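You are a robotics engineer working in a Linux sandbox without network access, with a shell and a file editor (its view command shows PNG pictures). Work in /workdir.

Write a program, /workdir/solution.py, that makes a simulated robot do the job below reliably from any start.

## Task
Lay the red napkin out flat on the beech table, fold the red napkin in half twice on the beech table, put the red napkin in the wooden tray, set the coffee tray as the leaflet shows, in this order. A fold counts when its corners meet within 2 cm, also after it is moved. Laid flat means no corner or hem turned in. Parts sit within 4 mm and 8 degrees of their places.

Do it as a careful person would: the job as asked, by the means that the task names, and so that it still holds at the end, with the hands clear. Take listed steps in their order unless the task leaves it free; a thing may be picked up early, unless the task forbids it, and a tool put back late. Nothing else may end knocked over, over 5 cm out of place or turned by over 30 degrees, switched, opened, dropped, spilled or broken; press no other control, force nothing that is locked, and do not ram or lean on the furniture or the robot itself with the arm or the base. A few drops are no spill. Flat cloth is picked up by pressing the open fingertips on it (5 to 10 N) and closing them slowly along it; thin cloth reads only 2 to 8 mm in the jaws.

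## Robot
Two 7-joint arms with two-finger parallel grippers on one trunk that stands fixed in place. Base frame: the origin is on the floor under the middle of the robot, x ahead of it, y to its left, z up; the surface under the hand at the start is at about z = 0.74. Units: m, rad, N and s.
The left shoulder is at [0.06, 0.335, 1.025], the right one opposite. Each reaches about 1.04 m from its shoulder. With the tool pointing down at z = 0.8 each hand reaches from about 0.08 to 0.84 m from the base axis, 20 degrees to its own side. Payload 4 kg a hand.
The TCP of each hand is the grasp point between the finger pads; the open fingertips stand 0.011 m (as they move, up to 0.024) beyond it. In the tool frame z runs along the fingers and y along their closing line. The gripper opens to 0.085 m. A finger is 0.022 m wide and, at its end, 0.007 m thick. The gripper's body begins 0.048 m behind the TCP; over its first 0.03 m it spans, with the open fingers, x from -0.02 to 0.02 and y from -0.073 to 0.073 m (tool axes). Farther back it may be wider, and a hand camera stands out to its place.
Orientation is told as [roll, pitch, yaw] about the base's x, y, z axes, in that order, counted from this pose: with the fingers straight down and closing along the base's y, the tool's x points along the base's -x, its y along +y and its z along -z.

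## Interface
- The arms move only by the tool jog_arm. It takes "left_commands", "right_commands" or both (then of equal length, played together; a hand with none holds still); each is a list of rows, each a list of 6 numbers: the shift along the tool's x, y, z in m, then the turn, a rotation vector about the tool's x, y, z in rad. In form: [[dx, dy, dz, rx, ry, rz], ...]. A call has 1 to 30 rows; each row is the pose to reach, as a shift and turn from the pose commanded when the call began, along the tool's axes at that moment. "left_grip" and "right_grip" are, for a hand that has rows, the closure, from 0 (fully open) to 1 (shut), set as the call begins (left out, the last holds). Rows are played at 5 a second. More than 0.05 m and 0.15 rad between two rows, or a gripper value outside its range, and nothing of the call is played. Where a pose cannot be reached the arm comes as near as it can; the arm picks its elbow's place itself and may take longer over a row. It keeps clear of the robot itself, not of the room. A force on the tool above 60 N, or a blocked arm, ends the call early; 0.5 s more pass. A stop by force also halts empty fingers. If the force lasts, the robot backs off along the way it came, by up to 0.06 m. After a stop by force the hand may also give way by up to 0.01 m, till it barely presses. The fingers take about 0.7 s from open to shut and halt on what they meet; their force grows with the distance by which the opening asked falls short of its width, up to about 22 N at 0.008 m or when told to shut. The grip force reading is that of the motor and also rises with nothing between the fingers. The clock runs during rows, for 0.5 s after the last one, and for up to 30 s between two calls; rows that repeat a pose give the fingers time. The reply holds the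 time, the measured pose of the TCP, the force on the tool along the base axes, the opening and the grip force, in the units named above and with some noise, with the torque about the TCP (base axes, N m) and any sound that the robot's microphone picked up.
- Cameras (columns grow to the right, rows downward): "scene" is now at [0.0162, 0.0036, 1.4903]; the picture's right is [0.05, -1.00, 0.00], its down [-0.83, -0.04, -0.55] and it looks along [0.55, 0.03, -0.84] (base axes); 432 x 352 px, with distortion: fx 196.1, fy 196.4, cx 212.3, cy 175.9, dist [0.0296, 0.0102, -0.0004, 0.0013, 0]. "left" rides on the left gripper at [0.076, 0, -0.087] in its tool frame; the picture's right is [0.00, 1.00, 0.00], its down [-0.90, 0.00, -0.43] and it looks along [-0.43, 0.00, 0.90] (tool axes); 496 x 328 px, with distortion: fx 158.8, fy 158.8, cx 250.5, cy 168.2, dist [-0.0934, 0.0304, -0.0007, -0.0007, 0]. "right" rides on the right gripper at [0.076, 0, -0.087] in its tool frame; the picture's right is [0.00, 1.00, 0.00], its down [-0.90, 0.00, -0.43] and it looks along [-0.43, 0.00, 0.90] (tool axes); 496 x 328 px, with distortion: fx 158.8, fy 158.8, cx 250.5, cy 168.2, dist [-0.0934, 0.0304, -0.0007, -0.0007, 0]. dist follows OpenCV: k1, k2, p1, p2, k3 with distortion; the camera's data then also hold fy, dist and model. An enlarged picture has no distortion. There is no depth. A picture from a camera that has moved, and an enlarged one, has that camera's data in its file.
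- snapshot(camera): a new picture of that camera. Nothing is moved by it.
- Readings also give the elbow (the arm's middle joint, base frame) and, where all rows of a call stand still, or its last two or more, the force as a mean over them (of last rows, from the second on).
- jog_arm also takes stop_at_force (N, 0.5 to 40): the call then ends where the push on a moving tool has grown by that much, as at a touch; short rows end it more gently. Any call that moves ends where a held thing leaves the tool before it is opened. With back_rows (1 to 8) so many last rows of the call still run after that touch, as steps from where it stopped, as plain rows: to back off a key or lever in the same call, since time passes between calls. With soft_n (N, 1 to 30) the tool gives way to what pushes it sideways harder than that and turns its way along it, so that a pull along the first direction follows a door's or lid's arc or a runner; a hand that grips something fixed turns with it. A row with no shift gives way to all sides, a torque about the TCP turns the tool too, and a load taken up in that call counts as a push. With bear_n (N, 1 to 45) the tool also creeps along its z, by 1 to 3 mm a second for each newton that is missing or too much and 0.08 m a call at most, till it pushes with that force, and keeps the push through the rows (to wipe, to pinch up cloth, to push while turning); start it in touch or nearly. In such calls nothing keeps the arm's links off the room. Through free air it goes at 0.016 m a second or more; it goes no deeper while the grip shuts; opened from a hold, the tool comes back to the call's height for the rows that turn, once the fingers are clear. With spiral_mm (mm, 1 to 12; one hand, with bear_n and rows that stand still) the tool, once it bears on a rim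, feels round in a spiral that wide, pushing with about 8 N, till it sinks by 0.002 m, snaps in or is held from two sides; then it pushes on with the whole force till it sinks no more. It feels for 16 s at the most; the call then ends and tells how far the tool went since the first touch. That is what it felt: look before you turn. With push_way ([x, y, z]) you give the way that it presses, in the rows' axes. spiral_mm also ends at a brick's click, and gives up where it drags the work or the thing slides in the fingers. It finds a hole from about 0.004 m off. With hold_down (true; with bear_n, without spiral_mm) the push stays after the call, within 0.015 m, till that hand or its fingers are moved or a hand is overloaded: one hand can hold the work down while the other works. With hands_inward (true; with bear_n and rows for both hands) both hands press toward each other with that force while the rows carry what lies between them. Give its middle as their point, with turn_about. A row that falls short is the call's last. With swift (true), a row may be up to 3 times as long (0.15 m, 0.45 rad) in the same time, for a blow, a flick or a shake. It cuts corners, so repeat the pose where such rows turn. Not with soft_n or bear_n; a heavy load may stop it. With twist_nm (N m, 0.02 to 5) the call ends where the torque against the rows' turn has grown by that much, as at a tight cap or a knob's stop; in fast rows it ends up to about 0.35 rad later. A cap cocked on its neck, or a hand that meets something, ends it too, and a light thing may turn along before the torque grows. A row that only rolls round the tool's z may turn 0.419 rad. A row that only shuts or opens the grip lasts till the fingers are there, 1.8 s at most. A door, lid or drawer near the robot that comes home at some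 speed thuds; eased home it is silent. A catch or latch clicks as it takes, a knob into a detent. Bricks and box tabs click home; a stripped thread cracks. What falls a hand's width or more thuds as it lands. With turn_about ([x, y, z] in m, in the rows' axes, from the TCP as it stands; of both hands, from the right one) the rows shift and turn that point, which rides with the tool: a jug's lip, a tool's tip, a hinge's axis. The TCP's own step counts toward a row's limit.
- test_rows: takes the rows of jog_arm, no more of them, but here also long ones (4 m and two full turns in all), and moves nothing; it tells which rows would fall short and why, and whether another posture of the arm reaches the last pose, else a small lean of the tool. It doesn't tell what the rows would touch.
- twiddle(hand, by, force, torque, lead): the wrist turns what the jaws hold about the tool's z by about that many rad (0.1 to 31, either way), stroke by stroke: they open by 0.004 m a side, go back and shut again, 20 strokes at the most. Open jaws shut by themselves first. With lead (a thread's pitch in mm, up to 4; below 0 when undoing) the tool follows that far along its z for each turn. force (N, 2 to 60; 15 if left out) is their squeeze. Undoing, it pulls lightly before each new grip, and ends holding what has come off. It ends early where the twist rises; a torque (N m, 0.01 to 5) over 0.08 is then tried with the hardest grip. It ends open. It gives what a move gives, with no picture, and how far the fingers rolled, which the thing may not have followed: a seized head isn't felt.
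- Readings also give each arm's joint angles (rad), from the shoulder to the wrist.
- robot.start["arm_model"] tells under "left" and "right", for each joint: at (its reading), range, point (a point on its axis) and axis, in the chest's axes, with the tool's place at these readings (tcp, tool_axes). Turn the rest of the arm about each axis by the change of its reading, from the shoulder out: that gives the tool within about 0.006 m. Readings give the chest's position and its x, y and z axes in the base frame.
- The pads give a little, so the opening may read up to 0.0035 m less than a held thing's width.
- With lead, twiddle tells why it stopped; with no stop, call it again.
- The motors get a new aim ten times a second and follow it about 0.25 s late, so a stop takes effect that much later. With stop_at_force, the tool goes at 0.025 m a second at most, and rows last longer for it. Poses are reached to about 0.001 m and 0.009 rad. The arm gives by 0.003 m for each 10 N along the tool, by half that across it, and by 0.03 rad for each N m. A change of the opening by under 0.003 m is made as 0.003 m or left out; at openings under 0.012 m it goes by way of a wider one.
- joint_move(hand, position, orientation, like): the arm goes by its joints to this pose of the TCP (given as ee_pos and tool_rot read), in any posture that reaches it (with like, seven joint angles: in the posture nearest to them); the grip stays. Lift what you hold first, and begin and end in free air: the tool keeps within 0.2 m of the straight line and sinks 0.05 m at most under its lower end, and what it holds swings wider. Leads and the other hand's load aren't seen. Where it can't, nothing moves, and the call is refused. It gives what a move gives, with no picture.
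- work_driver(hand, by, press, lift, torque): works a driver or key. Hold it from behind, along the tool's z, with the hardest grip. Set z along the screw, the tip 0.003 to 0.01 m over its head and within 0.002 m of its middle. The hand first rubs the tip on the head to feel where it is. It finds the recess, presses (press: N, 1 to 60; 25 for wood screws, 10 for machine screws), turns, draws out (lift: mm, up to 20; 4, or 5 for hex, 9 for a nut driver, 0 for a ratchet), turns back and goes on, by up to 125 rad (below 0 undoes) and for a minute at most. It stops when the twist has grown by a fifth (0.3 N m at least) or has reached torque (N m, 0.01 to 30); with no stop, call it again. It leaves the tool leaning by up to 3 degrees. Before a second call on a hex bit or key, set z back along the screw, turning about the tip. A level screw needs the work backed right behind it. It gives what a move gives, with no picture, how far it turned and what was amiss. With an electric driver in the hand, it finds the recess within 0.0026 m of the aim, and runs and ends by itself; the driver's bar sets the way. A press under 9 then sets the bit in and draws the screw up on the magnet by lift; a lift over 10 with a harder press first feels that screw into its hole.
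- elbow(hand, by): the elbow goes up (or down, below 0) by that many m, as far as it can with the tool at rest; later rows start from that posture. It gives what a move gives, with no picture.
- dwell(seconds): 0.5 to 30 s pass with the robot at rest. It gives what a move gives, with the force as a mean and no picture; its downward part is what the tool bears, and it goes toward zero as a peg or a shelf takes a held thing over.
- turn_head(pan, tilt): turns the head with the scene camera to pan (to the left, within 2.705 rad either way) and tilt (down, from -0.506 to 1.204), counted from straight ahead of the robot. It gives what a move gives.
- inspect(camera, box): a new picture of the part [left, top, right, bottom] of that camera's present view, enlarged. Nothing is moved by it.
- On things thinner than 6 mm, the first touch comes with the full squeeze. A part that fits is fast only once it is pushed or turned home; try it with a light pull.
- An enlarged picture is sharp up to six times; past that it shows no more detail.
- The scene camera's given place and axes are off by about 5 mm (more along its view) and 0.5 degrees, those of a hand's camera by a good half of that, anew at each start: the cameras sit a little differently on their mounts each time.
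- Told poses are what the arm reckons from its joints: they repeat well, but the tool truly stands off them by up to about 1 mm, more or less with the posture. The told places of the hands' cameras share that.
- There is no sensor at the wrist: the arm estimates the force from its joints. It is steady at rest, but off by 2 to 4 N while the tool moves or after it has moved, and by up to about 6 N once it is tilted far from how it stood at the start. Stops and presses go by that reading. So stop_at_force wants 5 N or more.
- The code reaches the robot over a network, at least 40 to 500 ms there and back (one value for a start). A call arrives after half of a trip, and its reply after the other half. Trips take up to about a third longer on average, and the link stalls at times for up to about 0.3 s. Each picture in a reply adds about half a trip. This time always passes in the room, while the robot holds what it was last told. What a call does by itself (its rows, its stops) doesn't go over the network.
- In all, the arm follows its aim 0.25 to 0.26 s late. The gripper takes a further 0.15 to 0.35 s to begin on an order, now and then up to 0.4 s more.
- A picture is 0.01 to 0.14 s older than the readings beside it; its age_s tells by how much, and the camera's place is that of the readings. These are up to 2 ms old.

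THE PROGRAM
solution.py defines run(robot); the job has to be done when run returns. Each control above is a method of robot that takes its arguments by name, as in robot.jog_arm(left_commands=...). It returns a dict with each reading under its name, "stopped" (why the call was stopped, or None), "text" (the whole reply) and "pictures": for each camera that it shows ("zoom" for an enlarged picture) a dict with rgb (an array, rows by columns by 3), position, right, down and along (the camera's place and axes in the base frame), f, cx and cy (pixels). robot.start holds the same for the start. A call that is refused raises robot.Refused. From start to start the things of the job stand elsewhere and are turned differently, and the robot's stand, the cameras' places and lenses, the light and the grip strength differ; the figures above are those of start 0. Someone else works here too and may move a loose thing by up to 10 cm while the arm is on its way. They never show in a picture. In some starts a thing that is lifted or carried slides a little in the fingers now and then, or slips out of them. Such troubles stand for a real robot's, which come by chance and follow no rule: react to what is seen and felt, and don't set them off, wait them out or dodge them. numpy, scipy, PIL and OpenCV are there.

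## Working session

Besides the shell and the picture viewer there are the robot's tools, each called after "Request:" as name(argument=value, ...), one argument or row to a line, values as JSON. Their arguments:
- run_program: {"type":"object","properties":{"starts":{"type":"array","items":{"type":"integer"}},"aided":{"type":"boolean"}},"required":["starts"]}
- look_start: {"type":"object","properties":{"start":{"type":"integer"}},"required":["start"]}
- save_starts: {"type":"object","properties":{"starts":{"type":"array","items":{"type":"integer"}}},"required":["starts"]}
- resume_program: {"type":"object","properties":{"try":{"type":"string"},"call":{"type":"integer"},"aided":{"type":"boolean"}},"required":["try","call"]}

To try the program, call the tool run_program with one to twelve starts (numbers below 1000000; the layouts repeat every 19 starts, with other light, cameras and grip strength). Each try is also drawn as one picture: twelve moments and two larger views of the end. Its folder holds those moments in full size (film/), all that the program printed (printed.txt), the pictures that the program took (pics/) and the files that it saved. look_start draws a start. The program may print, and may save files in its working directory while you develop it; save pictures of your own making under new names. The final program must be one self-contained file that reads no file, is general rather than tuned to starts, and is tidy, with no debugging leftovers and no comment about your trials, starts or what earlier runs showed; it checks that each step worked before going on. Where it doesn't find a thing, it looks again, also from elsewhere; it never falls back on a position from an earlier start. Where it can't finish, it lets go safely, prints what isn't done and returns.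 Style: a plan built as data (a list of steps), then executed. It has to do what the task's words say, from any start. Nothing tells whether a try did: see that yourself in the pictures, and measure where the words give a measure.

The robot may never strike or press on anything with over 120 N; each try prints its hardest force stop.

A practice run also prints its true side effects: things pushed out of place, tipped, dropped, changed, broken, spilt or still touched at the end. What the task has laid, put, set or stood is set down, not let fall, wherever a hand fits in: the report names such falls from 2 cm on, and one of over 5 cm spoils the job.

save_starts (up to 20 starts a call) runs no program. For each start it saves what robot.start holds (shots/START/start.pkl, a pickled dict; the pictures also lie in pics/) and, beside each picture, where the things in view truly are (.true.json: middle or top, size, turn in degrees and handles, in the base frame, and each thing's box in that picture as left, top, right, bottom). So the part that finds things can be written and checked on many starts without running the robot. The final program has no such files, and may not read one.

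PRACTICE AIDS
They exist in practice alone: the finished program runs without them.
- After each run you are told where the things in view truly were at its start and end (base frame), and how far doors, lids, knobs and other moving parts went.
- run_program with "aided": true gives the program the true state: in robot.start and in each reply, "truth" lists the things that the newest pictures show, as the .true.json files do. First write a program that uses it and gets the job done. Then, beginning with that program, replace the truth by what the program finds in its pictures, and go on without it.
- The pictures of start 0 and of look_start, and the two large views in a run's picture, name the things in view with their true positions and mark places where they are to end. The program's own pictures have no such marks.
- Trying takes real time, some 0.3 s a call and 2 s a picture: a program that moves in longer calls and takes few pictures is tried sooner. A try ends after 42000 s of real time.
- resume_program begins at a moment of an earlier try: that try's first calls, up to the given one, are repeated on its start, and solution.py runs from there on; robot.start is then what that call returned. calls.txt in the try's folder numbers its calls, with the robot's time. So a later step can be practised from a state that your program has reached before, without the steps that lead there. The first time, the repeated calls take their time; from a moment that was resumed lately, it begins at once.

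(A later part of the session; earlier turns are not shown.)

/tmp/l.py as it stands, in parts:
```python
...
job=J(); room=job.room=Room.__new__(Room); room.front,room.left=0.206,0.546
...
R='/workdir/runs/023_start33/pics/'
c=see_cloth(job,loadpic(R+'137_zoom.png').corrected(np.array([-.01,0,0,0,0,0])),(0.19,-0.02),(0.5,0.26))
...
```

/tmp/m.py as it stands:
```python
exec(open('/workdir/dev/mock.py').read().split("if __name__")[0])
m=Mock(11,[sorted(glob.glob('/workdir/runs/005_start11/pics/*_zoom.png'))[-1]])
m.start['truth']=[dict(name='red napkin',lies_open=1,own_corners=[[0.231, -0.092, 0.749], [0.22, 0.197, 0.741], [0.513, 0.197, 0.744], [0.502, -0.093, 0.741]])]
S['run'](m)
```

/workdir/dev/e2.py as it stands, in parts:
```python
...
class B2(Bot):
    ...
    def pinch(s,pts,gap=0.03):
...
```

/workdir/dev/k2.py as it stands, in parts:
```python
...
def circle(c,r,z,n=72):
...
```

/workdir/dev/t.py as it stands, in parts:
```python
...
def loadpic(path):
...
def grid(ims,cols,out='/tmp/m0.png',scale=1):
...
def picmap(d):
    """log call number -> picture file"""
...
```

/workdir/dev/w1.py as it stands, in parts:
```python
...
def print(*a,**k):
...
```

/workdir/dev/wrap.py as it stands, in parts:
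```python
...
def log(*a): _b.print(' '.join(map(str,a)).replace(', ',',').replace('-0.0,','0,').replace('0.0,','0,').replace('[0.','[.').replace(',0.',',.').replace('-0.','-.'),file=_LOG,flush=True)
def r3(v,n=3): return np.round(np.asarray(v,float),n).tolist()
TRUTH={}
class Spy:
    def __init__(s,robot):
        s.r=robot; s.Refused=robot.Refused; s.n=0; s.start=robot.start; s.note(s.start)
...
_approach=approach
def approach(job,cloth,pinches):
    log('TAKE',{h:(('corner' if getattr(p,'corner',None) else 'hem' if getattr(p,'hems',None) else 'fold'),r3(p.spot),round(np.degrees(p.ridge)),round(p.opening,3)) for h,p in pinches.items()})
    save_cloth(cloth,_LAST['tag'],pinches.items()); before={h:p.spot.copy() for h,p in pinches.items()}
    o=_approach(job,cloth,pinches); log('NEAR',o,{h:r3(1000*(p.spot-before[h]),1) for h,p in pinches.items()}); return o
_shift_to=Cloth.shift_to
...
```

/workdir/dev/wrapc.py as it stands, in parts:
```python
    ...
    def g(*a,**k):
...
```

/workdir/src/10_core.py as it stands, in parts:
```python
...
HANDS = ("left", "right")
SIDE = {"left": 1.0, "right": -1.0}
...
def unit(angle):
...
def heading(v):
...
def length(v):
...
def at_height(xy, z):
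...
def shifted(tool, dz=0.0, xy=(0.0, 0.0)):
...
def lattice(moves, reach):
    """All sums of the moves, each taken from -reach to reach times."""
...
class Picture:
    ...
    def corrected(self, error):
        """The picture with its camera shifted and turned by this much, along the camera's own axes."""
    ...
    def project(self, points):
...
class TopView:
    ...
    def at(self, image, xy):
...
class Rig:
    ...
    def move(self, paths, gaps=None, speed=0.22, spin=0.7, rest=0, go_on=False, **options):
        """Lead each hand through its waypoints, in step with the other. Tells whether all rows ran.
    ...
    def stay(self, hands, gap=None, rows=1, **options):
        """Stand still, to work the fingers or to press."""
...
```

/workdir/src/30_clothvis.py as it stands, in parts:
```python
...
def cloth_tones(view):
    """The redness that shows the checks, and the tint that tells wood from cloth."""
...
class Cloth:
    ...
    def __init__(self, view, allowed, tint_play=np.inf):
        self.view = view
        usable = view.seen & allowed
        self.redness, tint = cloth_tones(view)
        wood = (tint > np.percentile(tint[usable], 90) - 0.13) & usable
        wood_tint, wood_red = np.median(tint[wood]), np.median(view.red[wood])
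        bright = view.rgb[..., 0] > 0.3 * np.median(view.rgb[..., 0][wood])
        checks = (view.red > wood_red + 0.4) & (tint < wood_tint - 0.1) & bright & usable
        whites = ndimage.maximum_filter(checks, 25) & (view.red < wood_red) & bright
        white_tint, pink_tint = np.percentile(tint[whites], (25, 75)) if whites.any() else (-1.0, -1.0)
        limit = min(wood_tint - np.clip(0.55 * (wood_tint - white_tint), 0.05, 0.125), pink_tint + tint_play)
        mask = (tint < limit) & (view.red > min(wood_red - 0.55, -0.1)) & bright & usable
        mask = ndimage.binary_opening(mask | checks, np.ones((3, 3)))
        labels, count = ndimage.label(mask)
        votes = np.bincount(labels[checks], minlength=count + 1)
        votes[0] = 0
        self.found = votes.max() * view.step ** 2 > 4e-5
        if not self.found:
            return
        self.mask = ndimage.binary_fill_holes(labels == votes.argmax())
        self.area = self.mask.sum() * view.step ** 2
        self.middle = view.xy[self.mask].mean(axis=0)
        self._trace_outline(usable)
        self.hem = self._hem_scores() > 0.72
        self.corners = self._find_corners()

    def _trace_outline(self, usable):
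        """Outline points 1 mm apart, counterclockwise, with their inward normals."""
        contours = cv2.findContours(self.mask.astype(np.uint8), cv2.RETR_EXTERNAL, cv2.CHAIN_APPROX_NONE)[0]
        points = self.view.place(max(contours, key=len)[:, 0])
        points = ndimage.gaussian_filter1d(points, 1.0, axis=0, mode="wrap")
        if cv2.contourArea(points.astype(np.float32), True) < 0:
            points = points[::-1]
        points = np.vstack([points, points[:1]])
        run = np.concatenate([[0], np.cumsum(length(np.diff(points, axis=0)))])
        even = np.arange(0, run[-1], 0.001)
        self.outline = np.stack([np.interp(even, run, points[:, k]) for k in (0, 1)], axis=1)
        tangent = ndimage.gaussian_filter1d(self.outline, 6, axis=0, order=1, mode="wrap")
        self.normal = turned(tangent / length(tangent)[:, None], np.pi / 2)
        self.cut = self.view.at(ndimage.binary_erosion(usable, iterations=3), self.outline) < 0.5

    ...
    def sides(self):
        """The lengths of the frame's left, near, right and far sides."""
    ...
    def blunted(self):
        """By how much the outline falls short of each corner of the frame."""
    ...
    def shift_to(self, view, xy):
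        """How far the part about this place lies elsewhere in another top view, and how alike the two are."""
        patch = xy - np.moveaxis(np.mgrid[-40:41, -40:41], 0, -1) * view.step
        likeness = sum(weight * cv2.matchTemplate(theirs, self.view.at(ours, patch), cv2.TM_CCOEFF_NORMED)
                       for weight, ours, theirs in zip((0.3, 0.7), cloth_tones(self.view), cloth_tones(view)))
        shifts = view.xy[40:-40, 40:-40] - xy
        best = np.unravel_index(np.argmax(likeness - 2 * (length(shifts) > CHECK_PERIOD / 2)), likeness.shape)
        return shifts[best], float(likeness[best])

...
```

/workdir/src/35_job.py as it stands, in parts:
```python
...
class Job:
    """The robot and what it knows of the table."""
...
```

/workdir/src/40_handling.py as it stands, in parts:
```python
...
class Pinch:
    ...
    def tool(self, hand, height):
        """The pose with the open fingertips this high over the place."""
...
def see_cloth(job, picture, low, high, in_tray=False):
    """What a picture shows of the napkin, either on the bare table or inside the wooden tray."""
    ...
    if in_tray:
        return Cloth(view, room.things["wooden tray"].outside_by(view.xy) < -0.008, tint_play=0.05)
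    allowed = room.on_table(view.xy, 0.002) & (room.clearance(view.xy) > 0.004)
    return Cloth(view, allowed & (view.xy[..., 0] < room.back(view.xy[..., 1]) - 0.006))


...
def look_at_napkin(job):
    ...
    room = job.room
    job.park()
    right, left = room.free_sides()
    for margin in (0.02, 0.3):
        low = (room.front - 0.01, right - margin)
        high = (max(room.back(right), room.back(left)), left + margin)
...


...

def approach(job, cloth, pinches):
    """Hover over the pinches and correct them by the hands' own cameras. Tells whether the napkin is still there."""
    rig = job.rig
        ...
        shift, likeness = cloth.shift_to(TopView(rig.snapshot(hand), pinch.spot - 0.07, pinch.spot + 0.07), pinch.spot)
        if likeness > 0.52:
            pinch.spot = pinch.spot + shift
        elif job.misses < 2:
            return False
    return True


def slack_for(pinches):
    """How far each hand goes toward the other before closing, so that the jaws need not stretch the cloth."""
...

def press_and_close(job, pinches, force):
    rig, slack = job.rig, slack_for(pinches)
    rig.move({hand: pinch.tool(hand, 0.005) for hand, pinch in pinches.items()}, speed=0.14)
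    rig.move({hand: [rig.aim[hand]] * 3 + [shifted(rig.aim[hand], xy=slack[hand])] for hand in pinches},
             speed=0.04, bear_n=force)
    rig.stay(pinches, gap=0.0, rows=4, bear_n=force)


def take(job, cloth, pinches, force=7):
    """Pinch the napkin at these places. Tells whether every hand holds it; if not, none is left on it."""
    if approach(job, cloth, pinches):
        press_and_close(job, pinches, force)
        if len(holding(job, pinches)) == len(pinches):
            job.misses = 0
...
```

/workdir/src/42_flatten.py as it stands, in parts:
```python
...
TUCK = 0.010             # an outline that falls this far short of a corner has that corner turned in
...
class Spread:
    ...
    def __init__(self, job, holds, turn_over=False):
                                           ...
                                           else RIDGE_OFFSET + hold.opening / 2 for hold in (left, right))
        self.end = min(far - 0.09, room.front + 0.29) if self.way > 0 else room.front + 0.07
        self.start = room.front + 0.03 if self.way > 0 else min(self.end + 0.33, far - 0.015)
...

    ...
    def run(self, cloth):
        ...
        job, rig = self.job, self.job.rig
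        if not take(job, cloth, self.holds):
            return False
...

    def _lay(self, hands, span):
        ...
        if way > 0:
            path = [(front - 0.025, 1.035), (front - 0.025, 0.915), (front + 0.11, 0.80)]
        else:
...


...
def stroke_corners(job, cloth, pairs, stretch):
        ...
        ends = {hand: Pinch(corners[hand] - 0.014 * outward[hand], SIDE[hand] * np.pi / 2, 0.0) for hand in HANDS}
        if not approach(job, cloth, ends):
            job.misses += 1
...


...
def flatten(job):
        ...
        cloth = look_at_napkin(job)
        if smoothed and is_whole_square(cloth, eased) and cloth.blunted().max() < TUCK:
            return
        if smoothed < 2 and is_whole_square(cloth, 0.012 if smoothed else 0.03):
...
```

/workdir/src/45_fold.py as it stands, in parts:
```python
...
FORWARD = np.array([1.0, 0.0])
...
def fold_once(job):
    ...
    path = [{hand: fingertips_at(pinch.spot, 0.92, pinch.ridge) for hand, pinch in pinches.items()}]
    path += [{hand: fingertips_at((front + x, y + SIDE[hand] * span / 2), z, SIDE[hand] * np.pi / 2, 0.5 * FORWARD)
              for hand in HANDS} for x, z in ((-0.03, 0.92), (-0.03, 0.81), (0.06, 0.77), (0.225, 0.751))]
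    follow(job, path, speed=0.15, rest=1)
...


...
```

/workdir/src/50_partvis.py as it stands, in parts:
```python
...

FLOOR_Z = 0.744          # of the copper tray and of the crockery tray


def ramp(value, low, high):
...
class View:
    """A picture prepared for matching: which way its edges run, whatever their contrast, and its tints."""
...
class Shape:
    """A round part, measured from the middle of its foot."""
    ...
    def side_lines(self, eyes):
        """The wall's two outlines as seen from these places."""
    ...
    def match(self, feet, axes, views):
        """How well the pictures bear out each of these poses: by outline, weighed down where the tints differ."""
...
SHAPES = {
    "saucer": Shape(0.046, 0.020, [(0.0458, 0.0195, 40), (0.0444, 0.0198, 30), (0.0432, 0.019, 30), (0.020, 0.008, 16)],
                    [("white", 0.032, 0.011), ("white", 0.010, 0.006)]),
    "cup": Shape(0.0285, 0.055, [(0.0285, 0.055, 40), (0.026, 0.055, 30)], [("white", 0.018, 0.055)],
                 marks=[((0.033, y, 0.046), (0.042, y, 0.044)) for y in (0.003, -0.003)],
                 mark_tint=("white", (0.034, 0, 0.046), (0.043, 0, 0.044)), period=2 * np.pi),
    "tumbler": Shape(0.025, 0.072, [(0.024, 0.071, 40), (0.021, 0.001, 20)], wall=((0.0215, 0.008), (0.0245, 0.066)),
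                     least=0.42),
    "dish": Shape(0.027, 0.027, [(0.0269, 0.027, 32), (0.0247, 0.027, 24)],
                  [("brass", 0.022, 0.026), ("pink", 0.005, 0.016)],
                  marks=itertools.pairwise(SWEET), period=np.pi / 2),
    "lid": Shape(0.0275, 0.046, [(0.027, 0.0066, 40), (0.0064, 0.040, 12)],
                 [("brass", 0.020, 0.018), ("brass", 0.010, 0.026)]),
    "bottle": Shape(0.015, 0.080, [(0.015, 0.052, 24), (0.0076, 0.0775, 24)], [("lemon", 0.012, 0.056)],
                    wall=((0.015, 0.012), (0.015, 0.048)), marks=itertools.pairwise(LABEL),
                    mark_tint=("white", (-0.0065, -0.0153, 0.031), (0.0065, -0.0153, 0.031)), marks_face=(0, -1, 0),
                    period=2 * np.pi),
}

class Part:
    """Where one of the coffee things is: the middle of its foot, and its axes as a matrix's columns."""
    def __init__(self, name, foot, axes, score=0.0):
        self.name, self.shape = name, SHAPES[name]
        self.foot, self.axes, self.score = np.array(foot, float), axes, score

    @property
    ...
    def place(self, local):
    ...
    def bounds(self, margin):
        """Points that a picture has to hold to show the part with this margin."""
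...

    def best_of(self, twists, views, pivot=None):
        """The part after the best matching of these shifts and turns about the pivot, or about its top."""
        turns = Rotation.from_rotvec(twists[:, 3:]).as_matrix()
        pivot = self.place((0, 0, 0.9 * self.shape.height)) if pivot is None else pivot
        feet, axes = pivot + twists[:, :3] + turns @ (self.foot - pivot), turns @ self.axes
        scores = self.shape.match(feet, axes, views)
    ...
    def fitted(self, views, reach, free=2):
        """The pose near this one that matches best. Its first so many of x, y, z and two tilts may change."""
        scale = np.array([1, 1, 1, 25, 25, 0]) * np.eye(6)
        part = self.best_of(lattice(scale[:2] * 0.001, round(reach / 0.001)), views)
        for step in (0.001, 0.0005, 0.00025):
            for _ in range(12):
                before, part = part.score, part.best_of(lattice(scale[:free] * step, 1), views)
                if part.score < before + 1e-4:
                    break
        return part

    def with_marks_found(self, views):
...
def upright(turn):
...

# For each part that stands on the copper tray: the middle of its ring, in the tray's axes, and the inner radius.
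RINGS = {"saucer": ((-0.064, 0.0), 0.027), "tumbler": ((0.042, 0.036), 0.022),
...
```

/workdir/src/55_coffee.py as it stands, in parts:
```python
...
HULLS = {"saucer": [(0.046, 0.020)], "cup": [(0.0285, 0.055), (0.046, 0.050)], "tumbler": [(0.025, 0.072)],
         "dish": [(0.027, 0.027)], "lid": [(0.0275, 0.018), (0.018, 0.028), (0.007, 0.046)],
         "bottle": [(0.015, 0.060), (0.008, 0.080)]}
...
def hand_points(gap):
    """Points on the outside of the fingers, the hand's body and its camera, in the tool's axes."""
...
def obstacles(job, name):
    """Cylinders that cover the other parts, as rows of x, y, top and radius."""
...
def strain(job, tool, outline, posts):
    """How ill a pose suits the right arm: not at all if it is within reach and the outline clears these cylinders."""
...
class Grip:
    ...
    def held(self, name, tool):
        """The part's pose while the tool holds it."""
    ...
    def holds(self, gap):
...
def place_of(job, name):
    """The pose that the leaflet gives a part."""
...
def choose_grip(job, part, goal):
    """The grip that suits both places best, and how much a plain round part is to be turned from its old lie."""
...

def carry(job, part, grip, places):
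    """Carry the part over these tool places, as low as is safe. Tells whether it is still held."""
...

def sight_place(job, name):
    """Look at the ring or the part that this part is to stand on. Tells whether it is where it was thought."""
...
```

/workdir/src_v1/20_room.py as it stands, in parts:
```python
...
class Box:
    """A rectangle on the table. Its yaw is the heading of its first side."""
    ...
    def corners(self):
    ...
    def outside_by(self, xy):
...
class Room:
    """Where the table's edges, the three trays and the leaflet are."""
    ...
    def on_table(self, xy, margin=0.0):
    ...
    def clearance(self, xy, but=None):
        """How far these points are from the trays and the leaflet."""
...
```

View /tmp/m0.png

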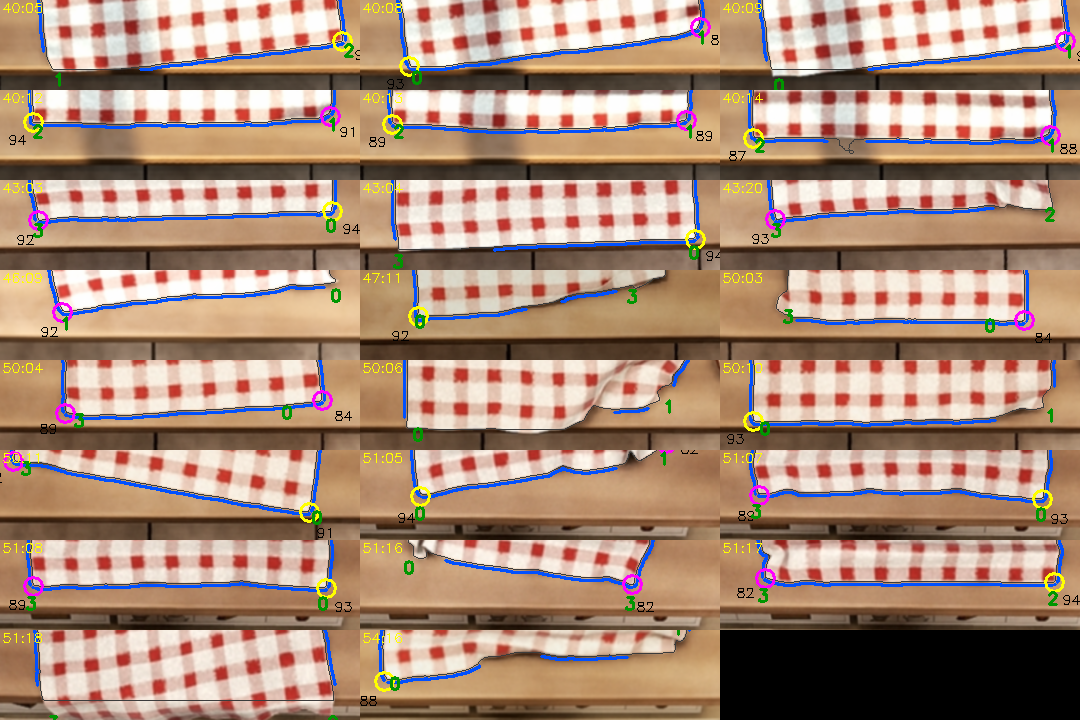

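```bash
cd /workdir; cp -r src old/src_039; python3 - <<'EOF'
import re
def sub(f,a,b,n=1):
    s=open('src/'+f).read(); assert s.count(a)>=1,(f,a); open('src/'+f,'w').write(s.replace(a,b) if n==0 else s.replace(a,b,n))
sub('30_clothvis.py','''        self.view = view
        usable = view.seen & allowed
''','''        self.view = view
        self.usable = usable = view.seen & allowed
''')
sub('30_clothvis.py','''        self._trace_outline(usable)''','''        self._trace_outline()''')
sub('30_clothvis.py','''    def _trace_outline(self, usable):''','''    def _trace_outline(self):''')
sub('30_clothvis.py','''ndimage.binary_erosion(usable, iterations=3), self.outline)''','''ndimage.binary_erosion(self.usable, iterations=3), self.outline)''')
sub('30_clothvis.py','''        likeness = sum(weight * cv2.matchTemplate(theirs, self.view.at(ours, patch), cv2.TM_CCOEFF_NORMED)
                       for weight, ours, theirs in zip((0.3, 0.7), cloth_tones(self.view), cloth_tones(view)))
''','''        level = self.view.at(ndimage.binary_erosion(self.usable, iterations=6), patch).round()
        likeness = sum(weight * cv2.matchTemplate(theirs, self.view.at(ours, patch), cv2.TM_CCOEFF_NORMED, mask=level)
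                       for weight, ours, theirs in zip((0.3, 0.7), cloth_tones(self.view), cloth_tones(view)))
        likeness = np.nan_to_num(likeness, posinf=0.0, neginf=0.0)
''')
sub('40_handling.py','room.on_table(view.xy, 0.002) & (room.clearance','room.on_table(view.xy, -0.008) & (room.clearance')
sub('40_handling.py','low = (room.front - 0.01, right - margin)','low = (room.front - 0.02, right - margin)')
sub('40_handling.py','''def approach(job, cloth, pinches):
    """Hover over the pinches and correct them by the hands' own cameras. Tells whether the napkin is still there."""''','''def approach(job, cloth, pinches, least=0.65):
    """Hover over the pinches and correct them by the hands' own cameras.

    Tells whether the napkin is still there, which it is if it looks at least so much alike.
    """''')
sub('40_handling.py','''        if likeness > 0.52:
            pinch.spot = pinch.spot + shift
        elif job.misses < 2:
            return False
    return True''','''        if likeness < least - 0.2 * job.misses:
            return False
        if likeness > 0.55:
            pinch.spot = pinch.spot + shift
    return True''')
sub('40_handling.py','''def press_and_close(job, pinches, force):
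    rig, slack = job.rig, slack_for(pinches)
    rig.move({hand: pinch.tool(hand, 0.005) for hand, pinch in pinches.items()}, speed=0.14)
    rig.move({hand: [rig.aim[hand]] * 3 + [shifted(rig.aim[hand], xy=slack[hand])] for hand in pinches},
             speed=0.04, bear_n=force)
    rig.stay(pinches, gap=0.0, rows=4, bear_n=force)


def take(job, cloth, pinches, force=7):
    """Pinch the napkin at these places. Tells whether every hand holds it; if not, none is left on it."""
    if approach(job, cloth, pinches):
        press_and_close(job, pinches, force)
''','''def press_and_close(job, pinches):
    rig, slack = job.rig, slack_for(pinches)
    rig.move({hand: pinch.tool(hand, 0.005) for hand, pinch in pinches.items()}, speed=0.14)
    rig.move({hand: [rig.aim[hand]] * 3 + [shifted(rig.aim[hand], xy=slack[hand])] for hand in pinches},
             speed=0.04, bear_n=7)
    rig.stay(pinches, gap=0.0, rows=4, bear_n=7)


def take(job, cloth, pinches, least=0.65):
    """Pinch the napkin at these places. Tells whether every hand holds it; if not, none is left on it."""
    if approach(job, cloth, pinches, least):
        press_and_close(job, pinches)
''')
sub('42_flatten.py','if not take(job, cloth, self.holds):','if not take(job, cloth, self.holds, least=0.1):')
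sub('42_flatten.py','if not approach(job, cloth, ends):','if not approach(job, cloth, ends, least=0.4):')
sub('42_flatten.py','min(far - 0.09, room.front + 0.29) if self.way > 0 else room.front + 0.07','min(far - 0.085, room.front + 0.305) if self.way > 0 else room.front + 0.075')
sub('42_flatten.py','''            path = [(front - 0.025, 1.035), (front - 0.025, 0.915), (front + 0.11, 0.80)]''','''            behind = max(front - 0.045, 0.175)
            path = [(behind, 1.035), (behind, 0.915), (front + 0.11, 0.80)]''')
sub('42_flatten.py','cloth.blunted().max() < TUCK:\n            return','cloth.blunted().max() < TUCK + eased / 2:\n            return')
sub('45_fold.py','''z, SIDE[hand] * np.pi / 2, 0.5 * FORWARD)
              for hand in HANDS} for x, z in ((-0.03, 0.92), (-0.03, 0.81), (0.06, 0.77), (0.225, 0.751))]''','''z, SIDE[hand] * np.pi / 2, 0.55 * FORWARD)
              for hand in HANDS} for x, z in ((0.0, 0.93), (-0.06, 0.92), (-0.06, 0.81), (0.06, 0.77), (0.225, 0.751))]''')
EOF
sed -i 's/^def approach(job,cloth,pinches):/def approach(job,cloth,pinches,least=0.65):/; s/o=_approach(job,cloth,pinches);/o=_approach(job,cloth,pinches,least);/' dev/wrap.py
cat > /tmp/a.py <<'EOF'
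exec(open('/workdir/dev/t.py').read())
pm=picmap('/workdir/runs/033_start44'); ims=[]
for n in(221,229,231,233,235):
    a=cv2.imread(pm[n]); print(a.shape); ims.append(cv2.resize(a,None,fx=400/a.shape[0],fy=400/a.shape[0]))
grid(ims,3,scale=0.8)
EOF
python3 /tmp/a.py
```

```text
(324, 496, 3)
(324, 496, 3)
(324, 496, 3)
(328, 496, 3)
(328, 496, 3)
```

View /tmp/m0.png

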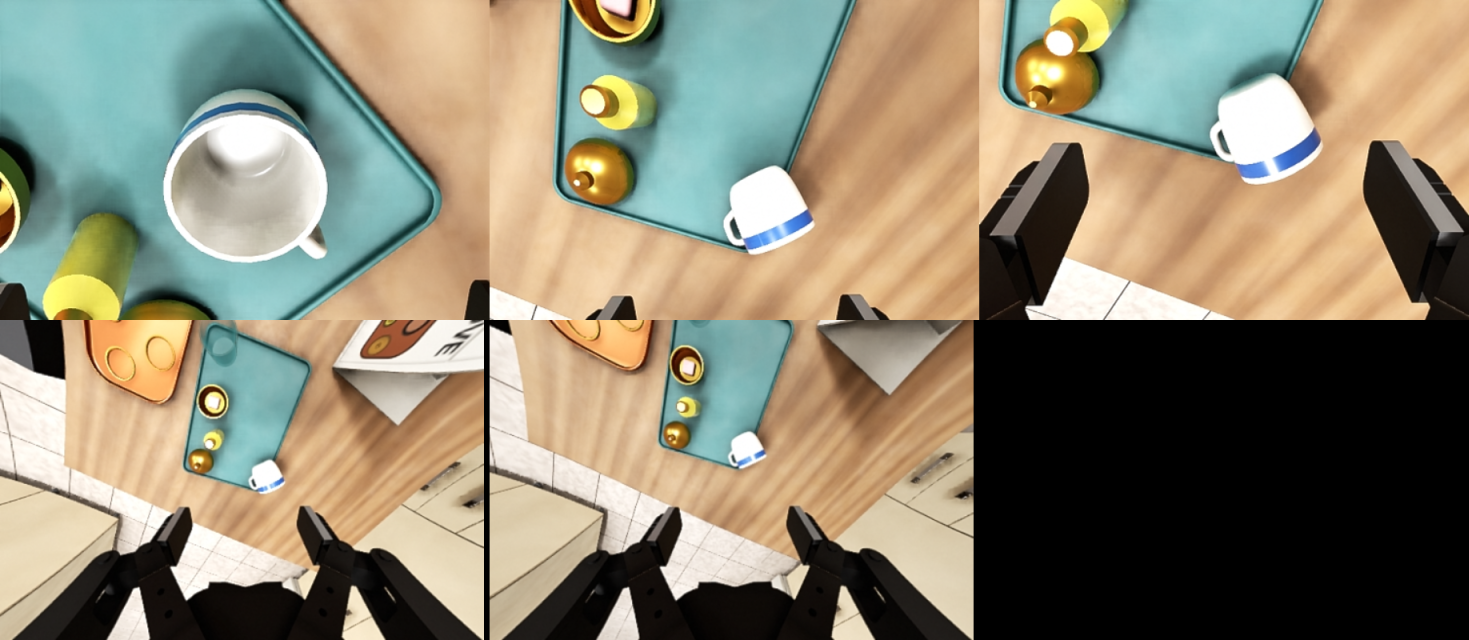

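```bash
cd /workdir; for d in runs/033_*; do awk '/^PICK.*True/{n=$2; z0=z; f=1; next} /^#.*jog_/{match($0,/R \[[^]]*\]/); split(substr($0,RSTART+3,RLENGTH-4),a,","); z=a[3]; if(f){printf "%s %.0f  ", n, 1000*(z-z0); f=0}} END{print ""}' $d/log.txt; done; cat dev/m.py | head -70; ls dev
```

```text
saucer 89  cup 95  tumbler 51  dish 101  lid 102  bottle 91  
saucer 89  cup 94  tumbler 50  dish 90  lid 51  bottle 90  
saucer 90  cup 100  tumbler 50  dish 90  lid 102  bottle 90  
saucer 90  cup 95  
saucer 90  cup 103  tumbler 50  dish 90  lid 52  lid 102  bottle 90  
saucer 90  cup 100  tumbler 50  dish 90  lid 52  bottle 69  bottle 90  
saucer 91  cup 94  tumbler 51  dish 90  lid 52  bottle 90  
saucer 91  cup 95  tumbler 49  dish 90  lid 51  bottle 90  
saucer 90  cup 95  tumbler 50  dish 89  lid 52  bottle 90  
saucer 89  cup 94  tumbler 50  dish 90  lid 52  bottle 91  
saucer 90  cup 96  tumbler 51  dish 91  lid 51  bottle 91  
saucer 90  cup 95  tumbler 50  dish 91  lid 52  bottle 90  
import sys; sys.path.insert(0,'/workdir/dev')
import mock,glob,numpy as np
n=int(sys.argv[1]); naps=[sorted(glob.glob(f'/workdir/runs/{a}/pics/*_zoom.png'))[int(b)] for a,b in (x.split(':') for x in sys.argv[2:])]
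m=mock.Mock(n,naps); mock.S['TRUTH'].update(m.T); mock.S['run'](m)
base.py
cal.pkl
cal.py
cs.py
cy2.py
cyc.py
draw.py
e2.py
e3.py
e4.py
e5.py
e6.py
e7.py
e8body.py
ec.py
ex.sh
fg.py
fv.py
ik.py
k.py
k2.py
lb.py
lk.py
m.py
mk.sh
mock.py
mont.py
n1.py
near.py
nn.py
pb.py
pg.py
pk.py
puck.py
rg.py
show.sh
t.py
tg.py
tops.py
tp.py
tp2.py
tp3.py
v.sh
vis.py
w1.py
wrap.py
wrapc.py
x0.py
x1.py
x2.py
zs.py
```

```bash
cd /workdir; python3 - <<'EOF'
s=open('src/55_coffee.py').read()
a=s.index('def carry(job'); b=s.index('def sight_place')
new='''def way_round(job, part, end, posts):
    """A place to pass on the way from the part to this end, so that it crosses only low things and goes not far round."""
    start, things = part.foot[:2], job.room.things
    vias = (start + end) / 2 + lattice(np.eye(2) * 0.02, 12)
    vias = vias[job.room.on_table(vias, 0.06) & (things["leaflet"].outside_by(vias) > 0.1) & (job.room.clearance(vias) < 0.07)]
    paths = np.concatenate([np.linspace(start, vias, 20), np.linspace(vias, end, 20)])
    margin = max(radius for radius, _ in HULLS[part.name]) + 0.01
    tops = [top * (length(paths - (x, y)).min(axis=0) < radius + margin) for x, y, top, radius in posts]
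    highest = np.max([np.full(len(vias), FLOOR_Z + 0.02), *tops], axis=0)
    return vias[np.argmin(highest + 0.1 * (length(vias - start) + length(vias - end)))]


def carry(job, part, grip, places):
    """Carry the part to the first of these tool places, as low as is safe for all of them. Tells whether it is still held."""
    rig, start, posts = job.rig, job.rig.aim["right"], obstacles(job, part.name)
    load = Part(part.name, (0, 0, 0), np.eye(3)).bounds(0.016 if part.name == "cup" else 0.0)
    outline = np.concatenate([hand_points(grip.width), (load - grip.position) @ grip.axes])
    halfway = (start + places[0]) / 2
    via = way_round(job, grip.held(part.name, start), grip.held(part.name, places[0]).foot[:2], posts)
    lowest = max(tool[2] for tool in places) + 0.03
    routes = [[shifted(tool, z - tool[2]) for tool in (start, middle, *places)] for z in lowest + np.arange(0, 0.1, 0.01)
              for middle in (halfway, shifted(halfway, xy=via - grip.held(part.name, halfway).foot[:2]))]

    def risk(route):
        return 5 * route[0][2] + max(strain(job, tool, outline, posts)
                                     for leg in itertools.pairwise(route) for tool in np.linspace(*leg, 12))

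    route = min(routes, key=risk)
    rig.move({"right": route[:1]}, speed=0.08)
    if grip.holds(rig.gap("right")):
        rig.move({"right": route[1:3]}, speed=0.15, spin=0.6, rest=1)
    job.parts[part.name] = grip.held(part.name, rig.aim["right"])
    return grip.holds(rig.gap("right"))


'''
open('src/55_coffee.py','w').write(s[:a]+new+s[b:])
EOF
cat > dev/rt.py <<'EOF'
exec(open('/workdir/dev/t.py').read())
FULL={'saucer':'coffee saucer','cup':'guest cup','tumbler':'small water tumbler','dish':'brass sweet dish','lid':'domed dish lid','bottle':'lemon cologne bottle'}
class FR:
    def __init__(s): s.aim={}; s.moves=[]
    def move(s,p,**k): s.moves.append(np.atleast_2d(p['right'])); s.aim['right']=s.moves[-1][-1]
    def gap(s,h): return 0.06
ims=[]
for n in range(19):
    T={t['name']:t for t in (lambda t:t if isinstance(t,list) else t['things'])(json.load(open('/workdir/shots/%d/pics/000_scene.true.json'%n)))}
    job=Job.__new__(Job); job.room=Room(loadpic('/workdir/shots/%d/pics/000_scene.png'%n)); job.rig=FR(); job.parts={}; job.parts_set=[]
    if not all(v in T for v in FULL.values()): print(n,'missing'); continue
    t=T['copper coffee tray']; job.room.things['coffee tray']=Box(t['centre'][:2],np.radians(t['yaw']),(0.25,0.15))
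    for k,v in FULL.items():
        t=T[v]; y=np.radians(t['yaw']); job.parts[k]=Part(k,np.r_[t['centre'][:2]-0.010*unit(y)*(k=='cup'),FLOOR_Z],upright(y))
    out=[]; im=np.full((260,300,3),255,np.uint8); px=lambda p:(int((0.0-p[1])*450),int((0.72-p[0])*450))
    for b in job.room.things.values(): cv2.polylines(im,[np.array([px(c) for c in b.corners()])],True,(150,150,150))
    for p in job.parts.values(): cv2.circle(im,px(p.foot),int(p.shape.radius*450),(0,0,0))
    t0=time.process_time()
    for (k,part),col in zip(list(job.parts.items()),[(255,0,0),(0,0,255),(0,160,0),(0,160,200),(200,0,200),(200,200,0)]):
        goal=place_of(job,k); grip,twist=choose_grip(job,part,goal); g=grip.tool(Part(k,goal.foot,goal.axes@upright(twist)))
        job.rig.aim['right']=s=grip.tool(part); job.rig.moves=[]
        carry(job,part,grip,[shifted(g,xy=0.055*unit(g[5])),g]); R=np.vstack(job.rig.moves+[g[None]])
        out.append('%s %d'%(k,1000*(R[0,2]-s[2]))); job.parts[k]=goal
        cv2.polylines(im,[np.array([px(grip.held(k,r).foot) for r in R])],False,col); cv2.circle(im,px(goal.foot),int(goal.shape.radius*450),col)
    print(n,*out,'cpu %.1f'%(time.process_time()-t0)); ims.append(im)
grid(ims[:12],4)
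EOF
python3 dev/rt.py
```

```text
0 saucer 90 cup 85 tumbler 30 dish 90 lid 101 bottle 70 cpu 1.2
1 saucer 90 cup 75 tumbler 40 dish 90 lid 101 bottle 70 cpu 1.2
2 saucer 90 cup 65 tumbler 40 dish 90 lid 51 bottle 90 cpu 1.2
3 saucer 90 cup 65 tumbler 30 dish 90 lid 51 bottle 80 cpu 1.2
4 saucer 90 cup 35 tumbler 40 dish 80 lid 51 bottle 89 cpu 1.2
5 saucer 90 cup 55 tumbler 30 dish 90 lid 51 bottle 80 cpu 1.2
6 saucer 90 cup 85 tumbler 40 dish 90 lid 51 bottle 89 cpu 1.2
7 saucer 90 cup 65 tumbler 30 dish 90 lid 91 bottle 80 cpu 1.2
8 saucer 90 cup 75 tumbler 30 dish 80 lid 51 bottle 80 cpu 1.2
9 saucer 90 cup 75 tumbler 30 dish 80 lid 51 bottle 89 cpu 1.2
10 saucer 90 cup 55 tumbler 30 dish 60 lid 51 bottle 89 cpu 1.2
11 saucer 90 cup 65 tumbler 40 dish 90 lid 91 bottle 80 cpu 1.2
12 saucer 90 cup 65 tumbler 30 dish 80 lid 51 bottle 89 cpu 1.2
13 saucer 90 cup 65 tumbler 30 dish 90 lid 51 bottle 90 cpu 1.2
14 saucer 90 cup 65 tumbler 30 dish 90 lid 51 bottle 89 cpu 1.2
15 saucer 90 cup 65 tumbler 30 dish 80 lid 51 bottle 89 cpu 1.1
16 saucer 120 cup 65 tumbler 40 dish 80 lid 51 bottle 90 cpu 1.1
17 saucer 90 cup 65 tumbler 30 dish 40 lid 51 bottle 80 cpu 1.4
18 saucer 90 cup 65 tumbler 30 dish 80 lid 51 bottle 90 cpu 1.4
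```

View /tmp/m0.png

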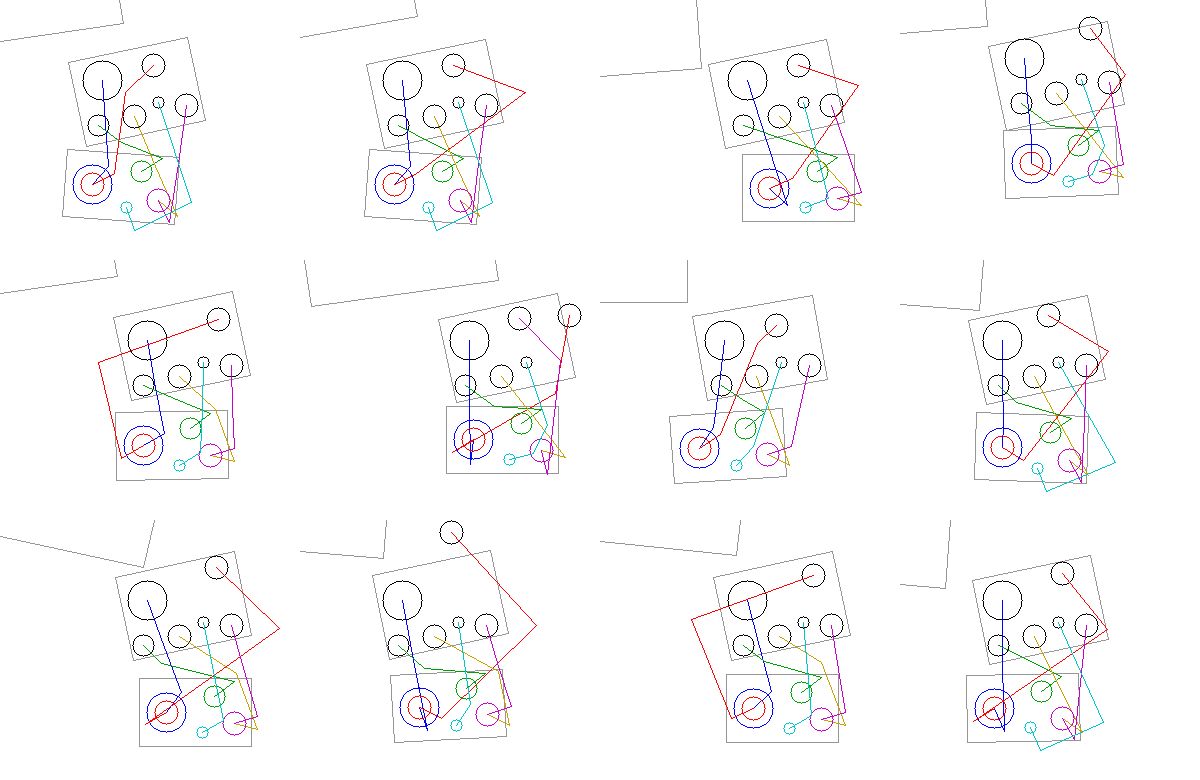

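```bash
cd /workdir; cp old/src_039/55_coffee.py src/55_coffee.py; python3 - <<'EOF'
def sub(f,a,b):
    s=open('src/'+f).read(); assert s.count(a)==1,(f,a,s.count(a)); open('src/'+f,'w').write(s.replace(a,b))
sub('50_partvis.py','''                    period=2 * np.pi),
}
''','''                    period=2 * np.pi),
}
# The tall parts as they show when they lie on their sides.
FALLEN = {
    "cup": Shape(0.0285, 0.055, [(0.0285, 0.055, 12), (0.028, 0.050, 12), (0.028, 0.041, 12), (0.019, 0.001, 12)],
                 [("white", 0.014, 0.008), ("white", 0.021, 0.030)], wall=((0.024, 0.010), (0.0285, 0.052)), least=0.4),
    "tumbler": Shape(0.025, 0.072, [(0.024, 0.071, 16), (0.021, 0.001, 16)], wall=((0.0215, 0.008), (0.0245, 0.066)),
                     least=0.4),
    "bottle": Shape(0.015, 0.080, [(0.015, 0.002, 8), (0.0076, 0.062, 8), (0.0076, 0.0775, 8)],
                    [("lemon", 0.009, 0.012), ("lemon", 0.009, 0.046), ("brass", 0.004, 0.070)],
                    wall=((0.015, 0.006), (0.015, 0.050)), least=0.35),
}
''')
sub('50_partvis.py','''        self.name, self.shape = name, SHAPES[name]
        self.foot, self.axes, self.score = np.array(foot, float), axes, score
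''','''        self.name, self.foot, self.axes, self.score = name, np.array(foot, float), axes, score
        self.fallen = name in FALLEN and self.tilt > 0.8
        self.shape = (FALLEN if self.fallen else SHAPES)[name]
''')
sub('50_partvis.py','''    def best_of(self, twists, views, pivot=None):
        """The part after the best matching of these shifts and turns about the pivot, or about its top."""
        turns = Rotation.from_rotvec(twists[:, 3:]).as_matrix()
        pivot = self.place((0, 0, 0.9 * self.shape.height)) if pivot is None else pivot
''','''    def best_of(self, twists, views):
        """The part after the best matching of these shifts, and turns about its own axes at its top."""
        turns = Rotation.from_rotvec(twists[:, 3:] @ self.axes.T).as_matrix()
        pivot = self.place((0, 0, 0.9 * self.shape.height))
''')
sub('50_partvis.py','''        scale = np.array([1, 1, 1, 25, 25, 0]) * np.eye(6)
        part = self.best_of(lattice(scale[:2] * 0.001, round(reach / 0.001)), views)
        for step in (0.001, 0.0005, 0.00025):
            for _ in range(12):
                before, part = part.score, part.best_of(lattice(scale[:free] * step, 1), views)
                if part.score < before + 1e-4:
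                    break
        return part
''','''        part = self.best_of(lattice(FREEDOMS[:2] * 0.001, round(reach / 0.001)), views)
        for step in (0.001, 0.0005, 0.00025):
            for _ in range(12):
                before, part = part.score, part.best_of(lattice(FREEDOMS[:free] * step, 1), views)
                if part.score < before + 1e-4:
                    break
        return part

    def fitted_freely(self, views):
        """The same for a pose that is only roughly known in all five."""
        part = self
        for step in (0.004, 0.003, 0.002):
            part = part.best_of(lattice(FREEDOMS * step, 3), views)
        return part.fitted(views, 0.001, free=5)
''')
sub('50_partvis.py','''FLOOR_Z = 0.744          # of the copper tray and of the crockery tray
''','''FLOOR_Z = 0.744          # of the copper tray and of the crockery tray
FREEDOMS = np.diag([1, 1, 1, 25, 25, 0])[:5]     # three shifts, and two tilts that move a part about as far
''')
sub('50_partvis.py','''# For each part that stands on the copper tray''','''def fallen_part_in(view, middles, name):
    """The best match for this part lying on its side, with its middle at any of these places."""
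    shape, options = FALLEN[name], []
    for turn in np.radians(np.arange(0, 360, 12)):
        axes = Rotation.from_euler("yz", (1.5, turn)).as_matrix()
        feet = middles - shape.height / 2 * axes[:, 2]
        scores = shape.match(feet, axes[None], [view])
        options.append(Part(name, feet[np.argmax(scores)], axes, scores.max()))
    return max(options, key=lambda part: part.score)


# For each part that stands on the copper tray''')
EOF
grep -n "pivot" src/*.py; cat > dev/fl.py <<'EOF'
exec(open('/workdir/dev/t.py').read())
def overlay(P,part,size=300):
    a=P.rgb[...,::-1].copy(); s=part.shape; eye=((P.position-part.foot)@part.axes)[None]
    pts=np.concatenate([s.circles[0]]+[c[0][0] for c in s.side_lines(eye)]); px=P.project(part.place(pts))
    lo=px.min(0); hi=px.max(0); c=(lo+hi)/2; r=0.9*(hi-lo).max(); k=size/(2*r)
    a=cv2.warpAffine(a,np.array([[k,0,size/2-k*c[0]],[0,k,size/2-k*c[1]]]),(size,size),flags=cv2.INTER_CUBIC)
    for p in (px-c)*k+size/2: cv2.circle(a,(int(p[0]),int(p[1])),1,(0,0,255),-1)
    return a
def say(p): return 'sc %.2f mid %s tilt %.0f head %.0f'%(p.score,p.place((0,0,p.shape.height/2)).round(4),np.degrees(p.tilt),np.degrees(heading(p.axes[:,2])))
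if __name__=='__main__':
    d='/workdir/runs/033_start44'; pm=picmap(d); err=np.array(eval([l for l in open(d+'/log.txt') if l.startswith('GAUGE')][0].split()[1]))/1000
    pic=lambda n: loadpic(pm[n]).corrected(err); ims=[]
    for n in(233,235,239):
        t=time.process_time(); xy=np.array([.575,-.393])
        r=fallen_part_in(View(pic(n),0.8),at_height(xy+lattice(np.eye(2)*0.004,35),FLOOR_Z+0.0285),'cup'); print(say(r),time.process_time()-t)
        for blur in(1.2,2.5):
            p=r.fitted_freely([View(pic(k),blur) for k in(229,231)]); print('   ',blur,say(p),time.process_time()-t)
        ims+=[overlay(pic(n),r),overlay(pic(229),p),overlay(pic(231),p)]
    grid(ims,3)
EOF
python3 dev/fl.py; grep -i -A3 "cup" runs/033_start44/printed.txt | head -0; ls runs/033_start44
```

```text
src/50_partvis.py:164:        pivot = self.place((0, 0, 0.9 * self.shape.height))
src/50_partvis.py:165:        feet, axes = pivot + twists[:, :3] + turns @ (self.foot - pivot), turns @ self.axes
sc 0.36 mid [ 0.615  -0.413   0.7725] tilt 86 head -36 2.083569009
    1.2 sc 0.51 mid [ 0.6152 -0.4137  0.7759] tilt 78 head -35 3.353765509
    2.5 sc 0.49 mid [ 0.6187 -0.4165  0.7722] tilt 69 head -33 4.424174159
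sc 0.45 mid [ 0.615  -0.413   0.7725] tilt 86 head -36 1.6752081789999993
    1.2 sc 0.51 mid [ 0.6152 -0.4137  0.7759] tilt 78 head -35 2.872974129
    2.5 sc 0.49 mid [ 0.6187 -0.4165  0.7722] tilt 69 head -33 3.982943357999999
sc 0.44 mid [ 0.615  -0.413   0.7725] tilt 86 head -36 1.7337444699999995
    1.2 sc 0.51 mid [ 0.6152 -0.4137  0.7759] tilt 78 head -35 2.9075076399999986
    2.5 sc 0.49 mid [ 0.6187 -0.4165  0.7722] tilt 69 head -33 3.994372648999999
calls.txt
film
film.png
log.txt
pics
printed.txt
solution.py
top_01.png
top_02.png
top_03.png
top_04.png
top_05.png
top_06.png
top_07.png
top_08.png
top_09.png
top_10.png
top_11.png
top_12.png
top_13.png
top_14.png
top_15.png
```

View /tmp/m0.png

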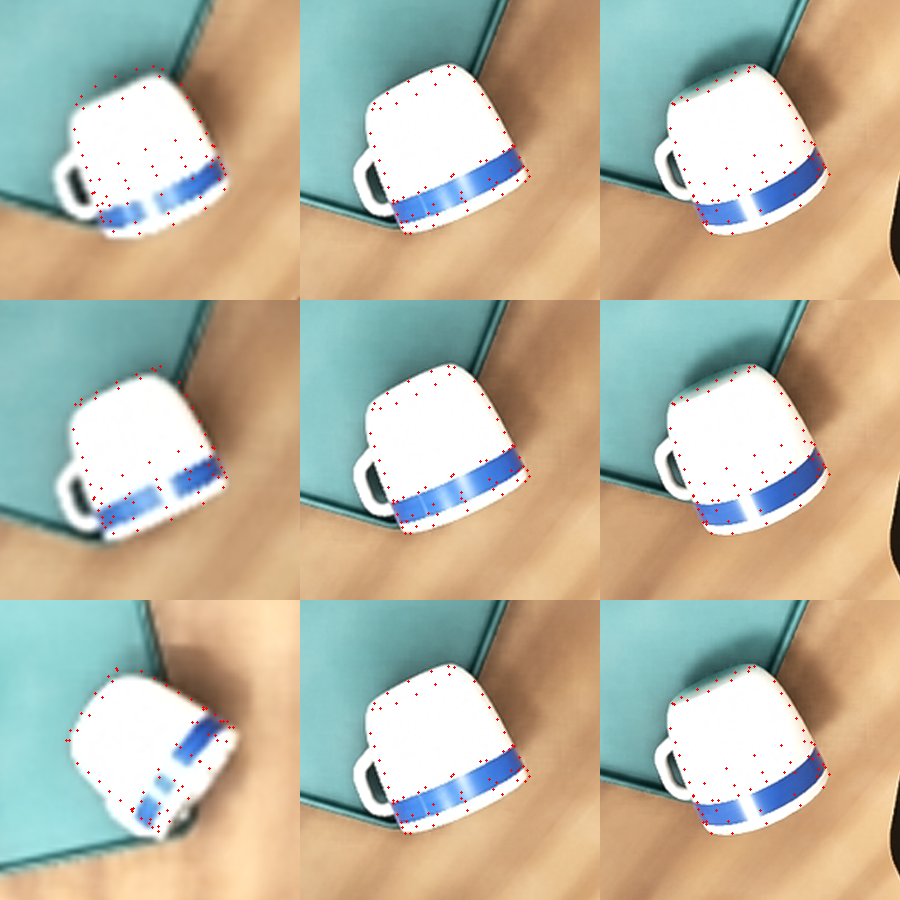

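```bash
cd /workdir; cat dev/ik.py | head -70; cat > /tmp/a.py <<'EOF'
exec(open('/workdir/dev/t.py').read())
for n in range(19):
    T={t['name']:t for t in json.load(open('/workdir/shots/%d/pics/000_scene.true.json'%n))}
    r=Room(loadpic('/workdir/shots/%d/pics/000_scene.png'%n)); t=T['beech table']
    print(n,'%.2f'%(r.things['crockery tray'].corners()[:,1].min()-(t['top'][1]-0.615)),end='; ')
print(); print([ (j['range']) for j in pickle.load(open('/workdir/shots/0/start.pkl','rb'))['arm_model']['right']['joints']] if 1 else '')
EOF
python3 /tmp/a.py
```

```text
import numpy as np,pickle
from scipy.spatial.transform import Rotation as Rot
from scipy.optimize import least_squares
AM=pickle.load(open('/workdir/shots/0/start.pkl','rb'))['arm_model']
def fk(h,q):
    m=AM[h]; R=np.eye(3); t=np.zeros(3); pts=[]
    for i in range(7):
        p=np.array(m['point'][i]); pts.append(R@p+t+[0,0,1.0248])
        Ri=Rot.from_rotvec(np.array(m['axis'][i])*(q[i]-m['at'][i])).as_matrix()
        t=t+R@(p-Ri@p); R=R@Ri
    return R@m['tcp']+t+[0,0,1.0248], R@np.array(m['tool_axes']).T, pts
def ik(h,p,R,q0=None,free7=True):
    m=AM[h]; lo,hi=np.array(m['range']).T.copy()
    if free7: lo[6],hi[6]=-20,20
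    q0=np.array(m['at'] if q0 is None else q0)
    def f(q):
        a,b,_=fk(h,q); return np.r_[a-p,0.3*Rot.from_matrix(b.T@R).as_rotvec(),0.001*(q-q0)[:6]]
    r=least_squares(f,q0,bounds=(lo,hi)); return r.x,np.linalg.norm(r.fun[:6])
if __name__=='__main__':
    R=np.diag([-1.,1,-1])
    for z in (0.765,0.95,1.05,1.10):
        print('z',z)
        for x in (0.16,0.22,0.35,0.55,0.65):
            print('  x',x,[ (lambda q,e:f'{y}: j6 {q[5]:.2f} j7 {q[6]:.2f}'+(' X' if e>0.002 else ''))(*ik('left',np.array([x,y,z]),R)) for y in (-0.25,-0.1,0.05,0.22,0.45)])Traceback (most recent call last):
  File "/tmp/a.py", line 3, in <module>
    T={t['name']:t for t in json.load(open('/workdir/shots/%d/pics/000_scene.true.json'%n))}
       ~^^^^^^^^
TypeError: string indices must be integers, not 'str'
```

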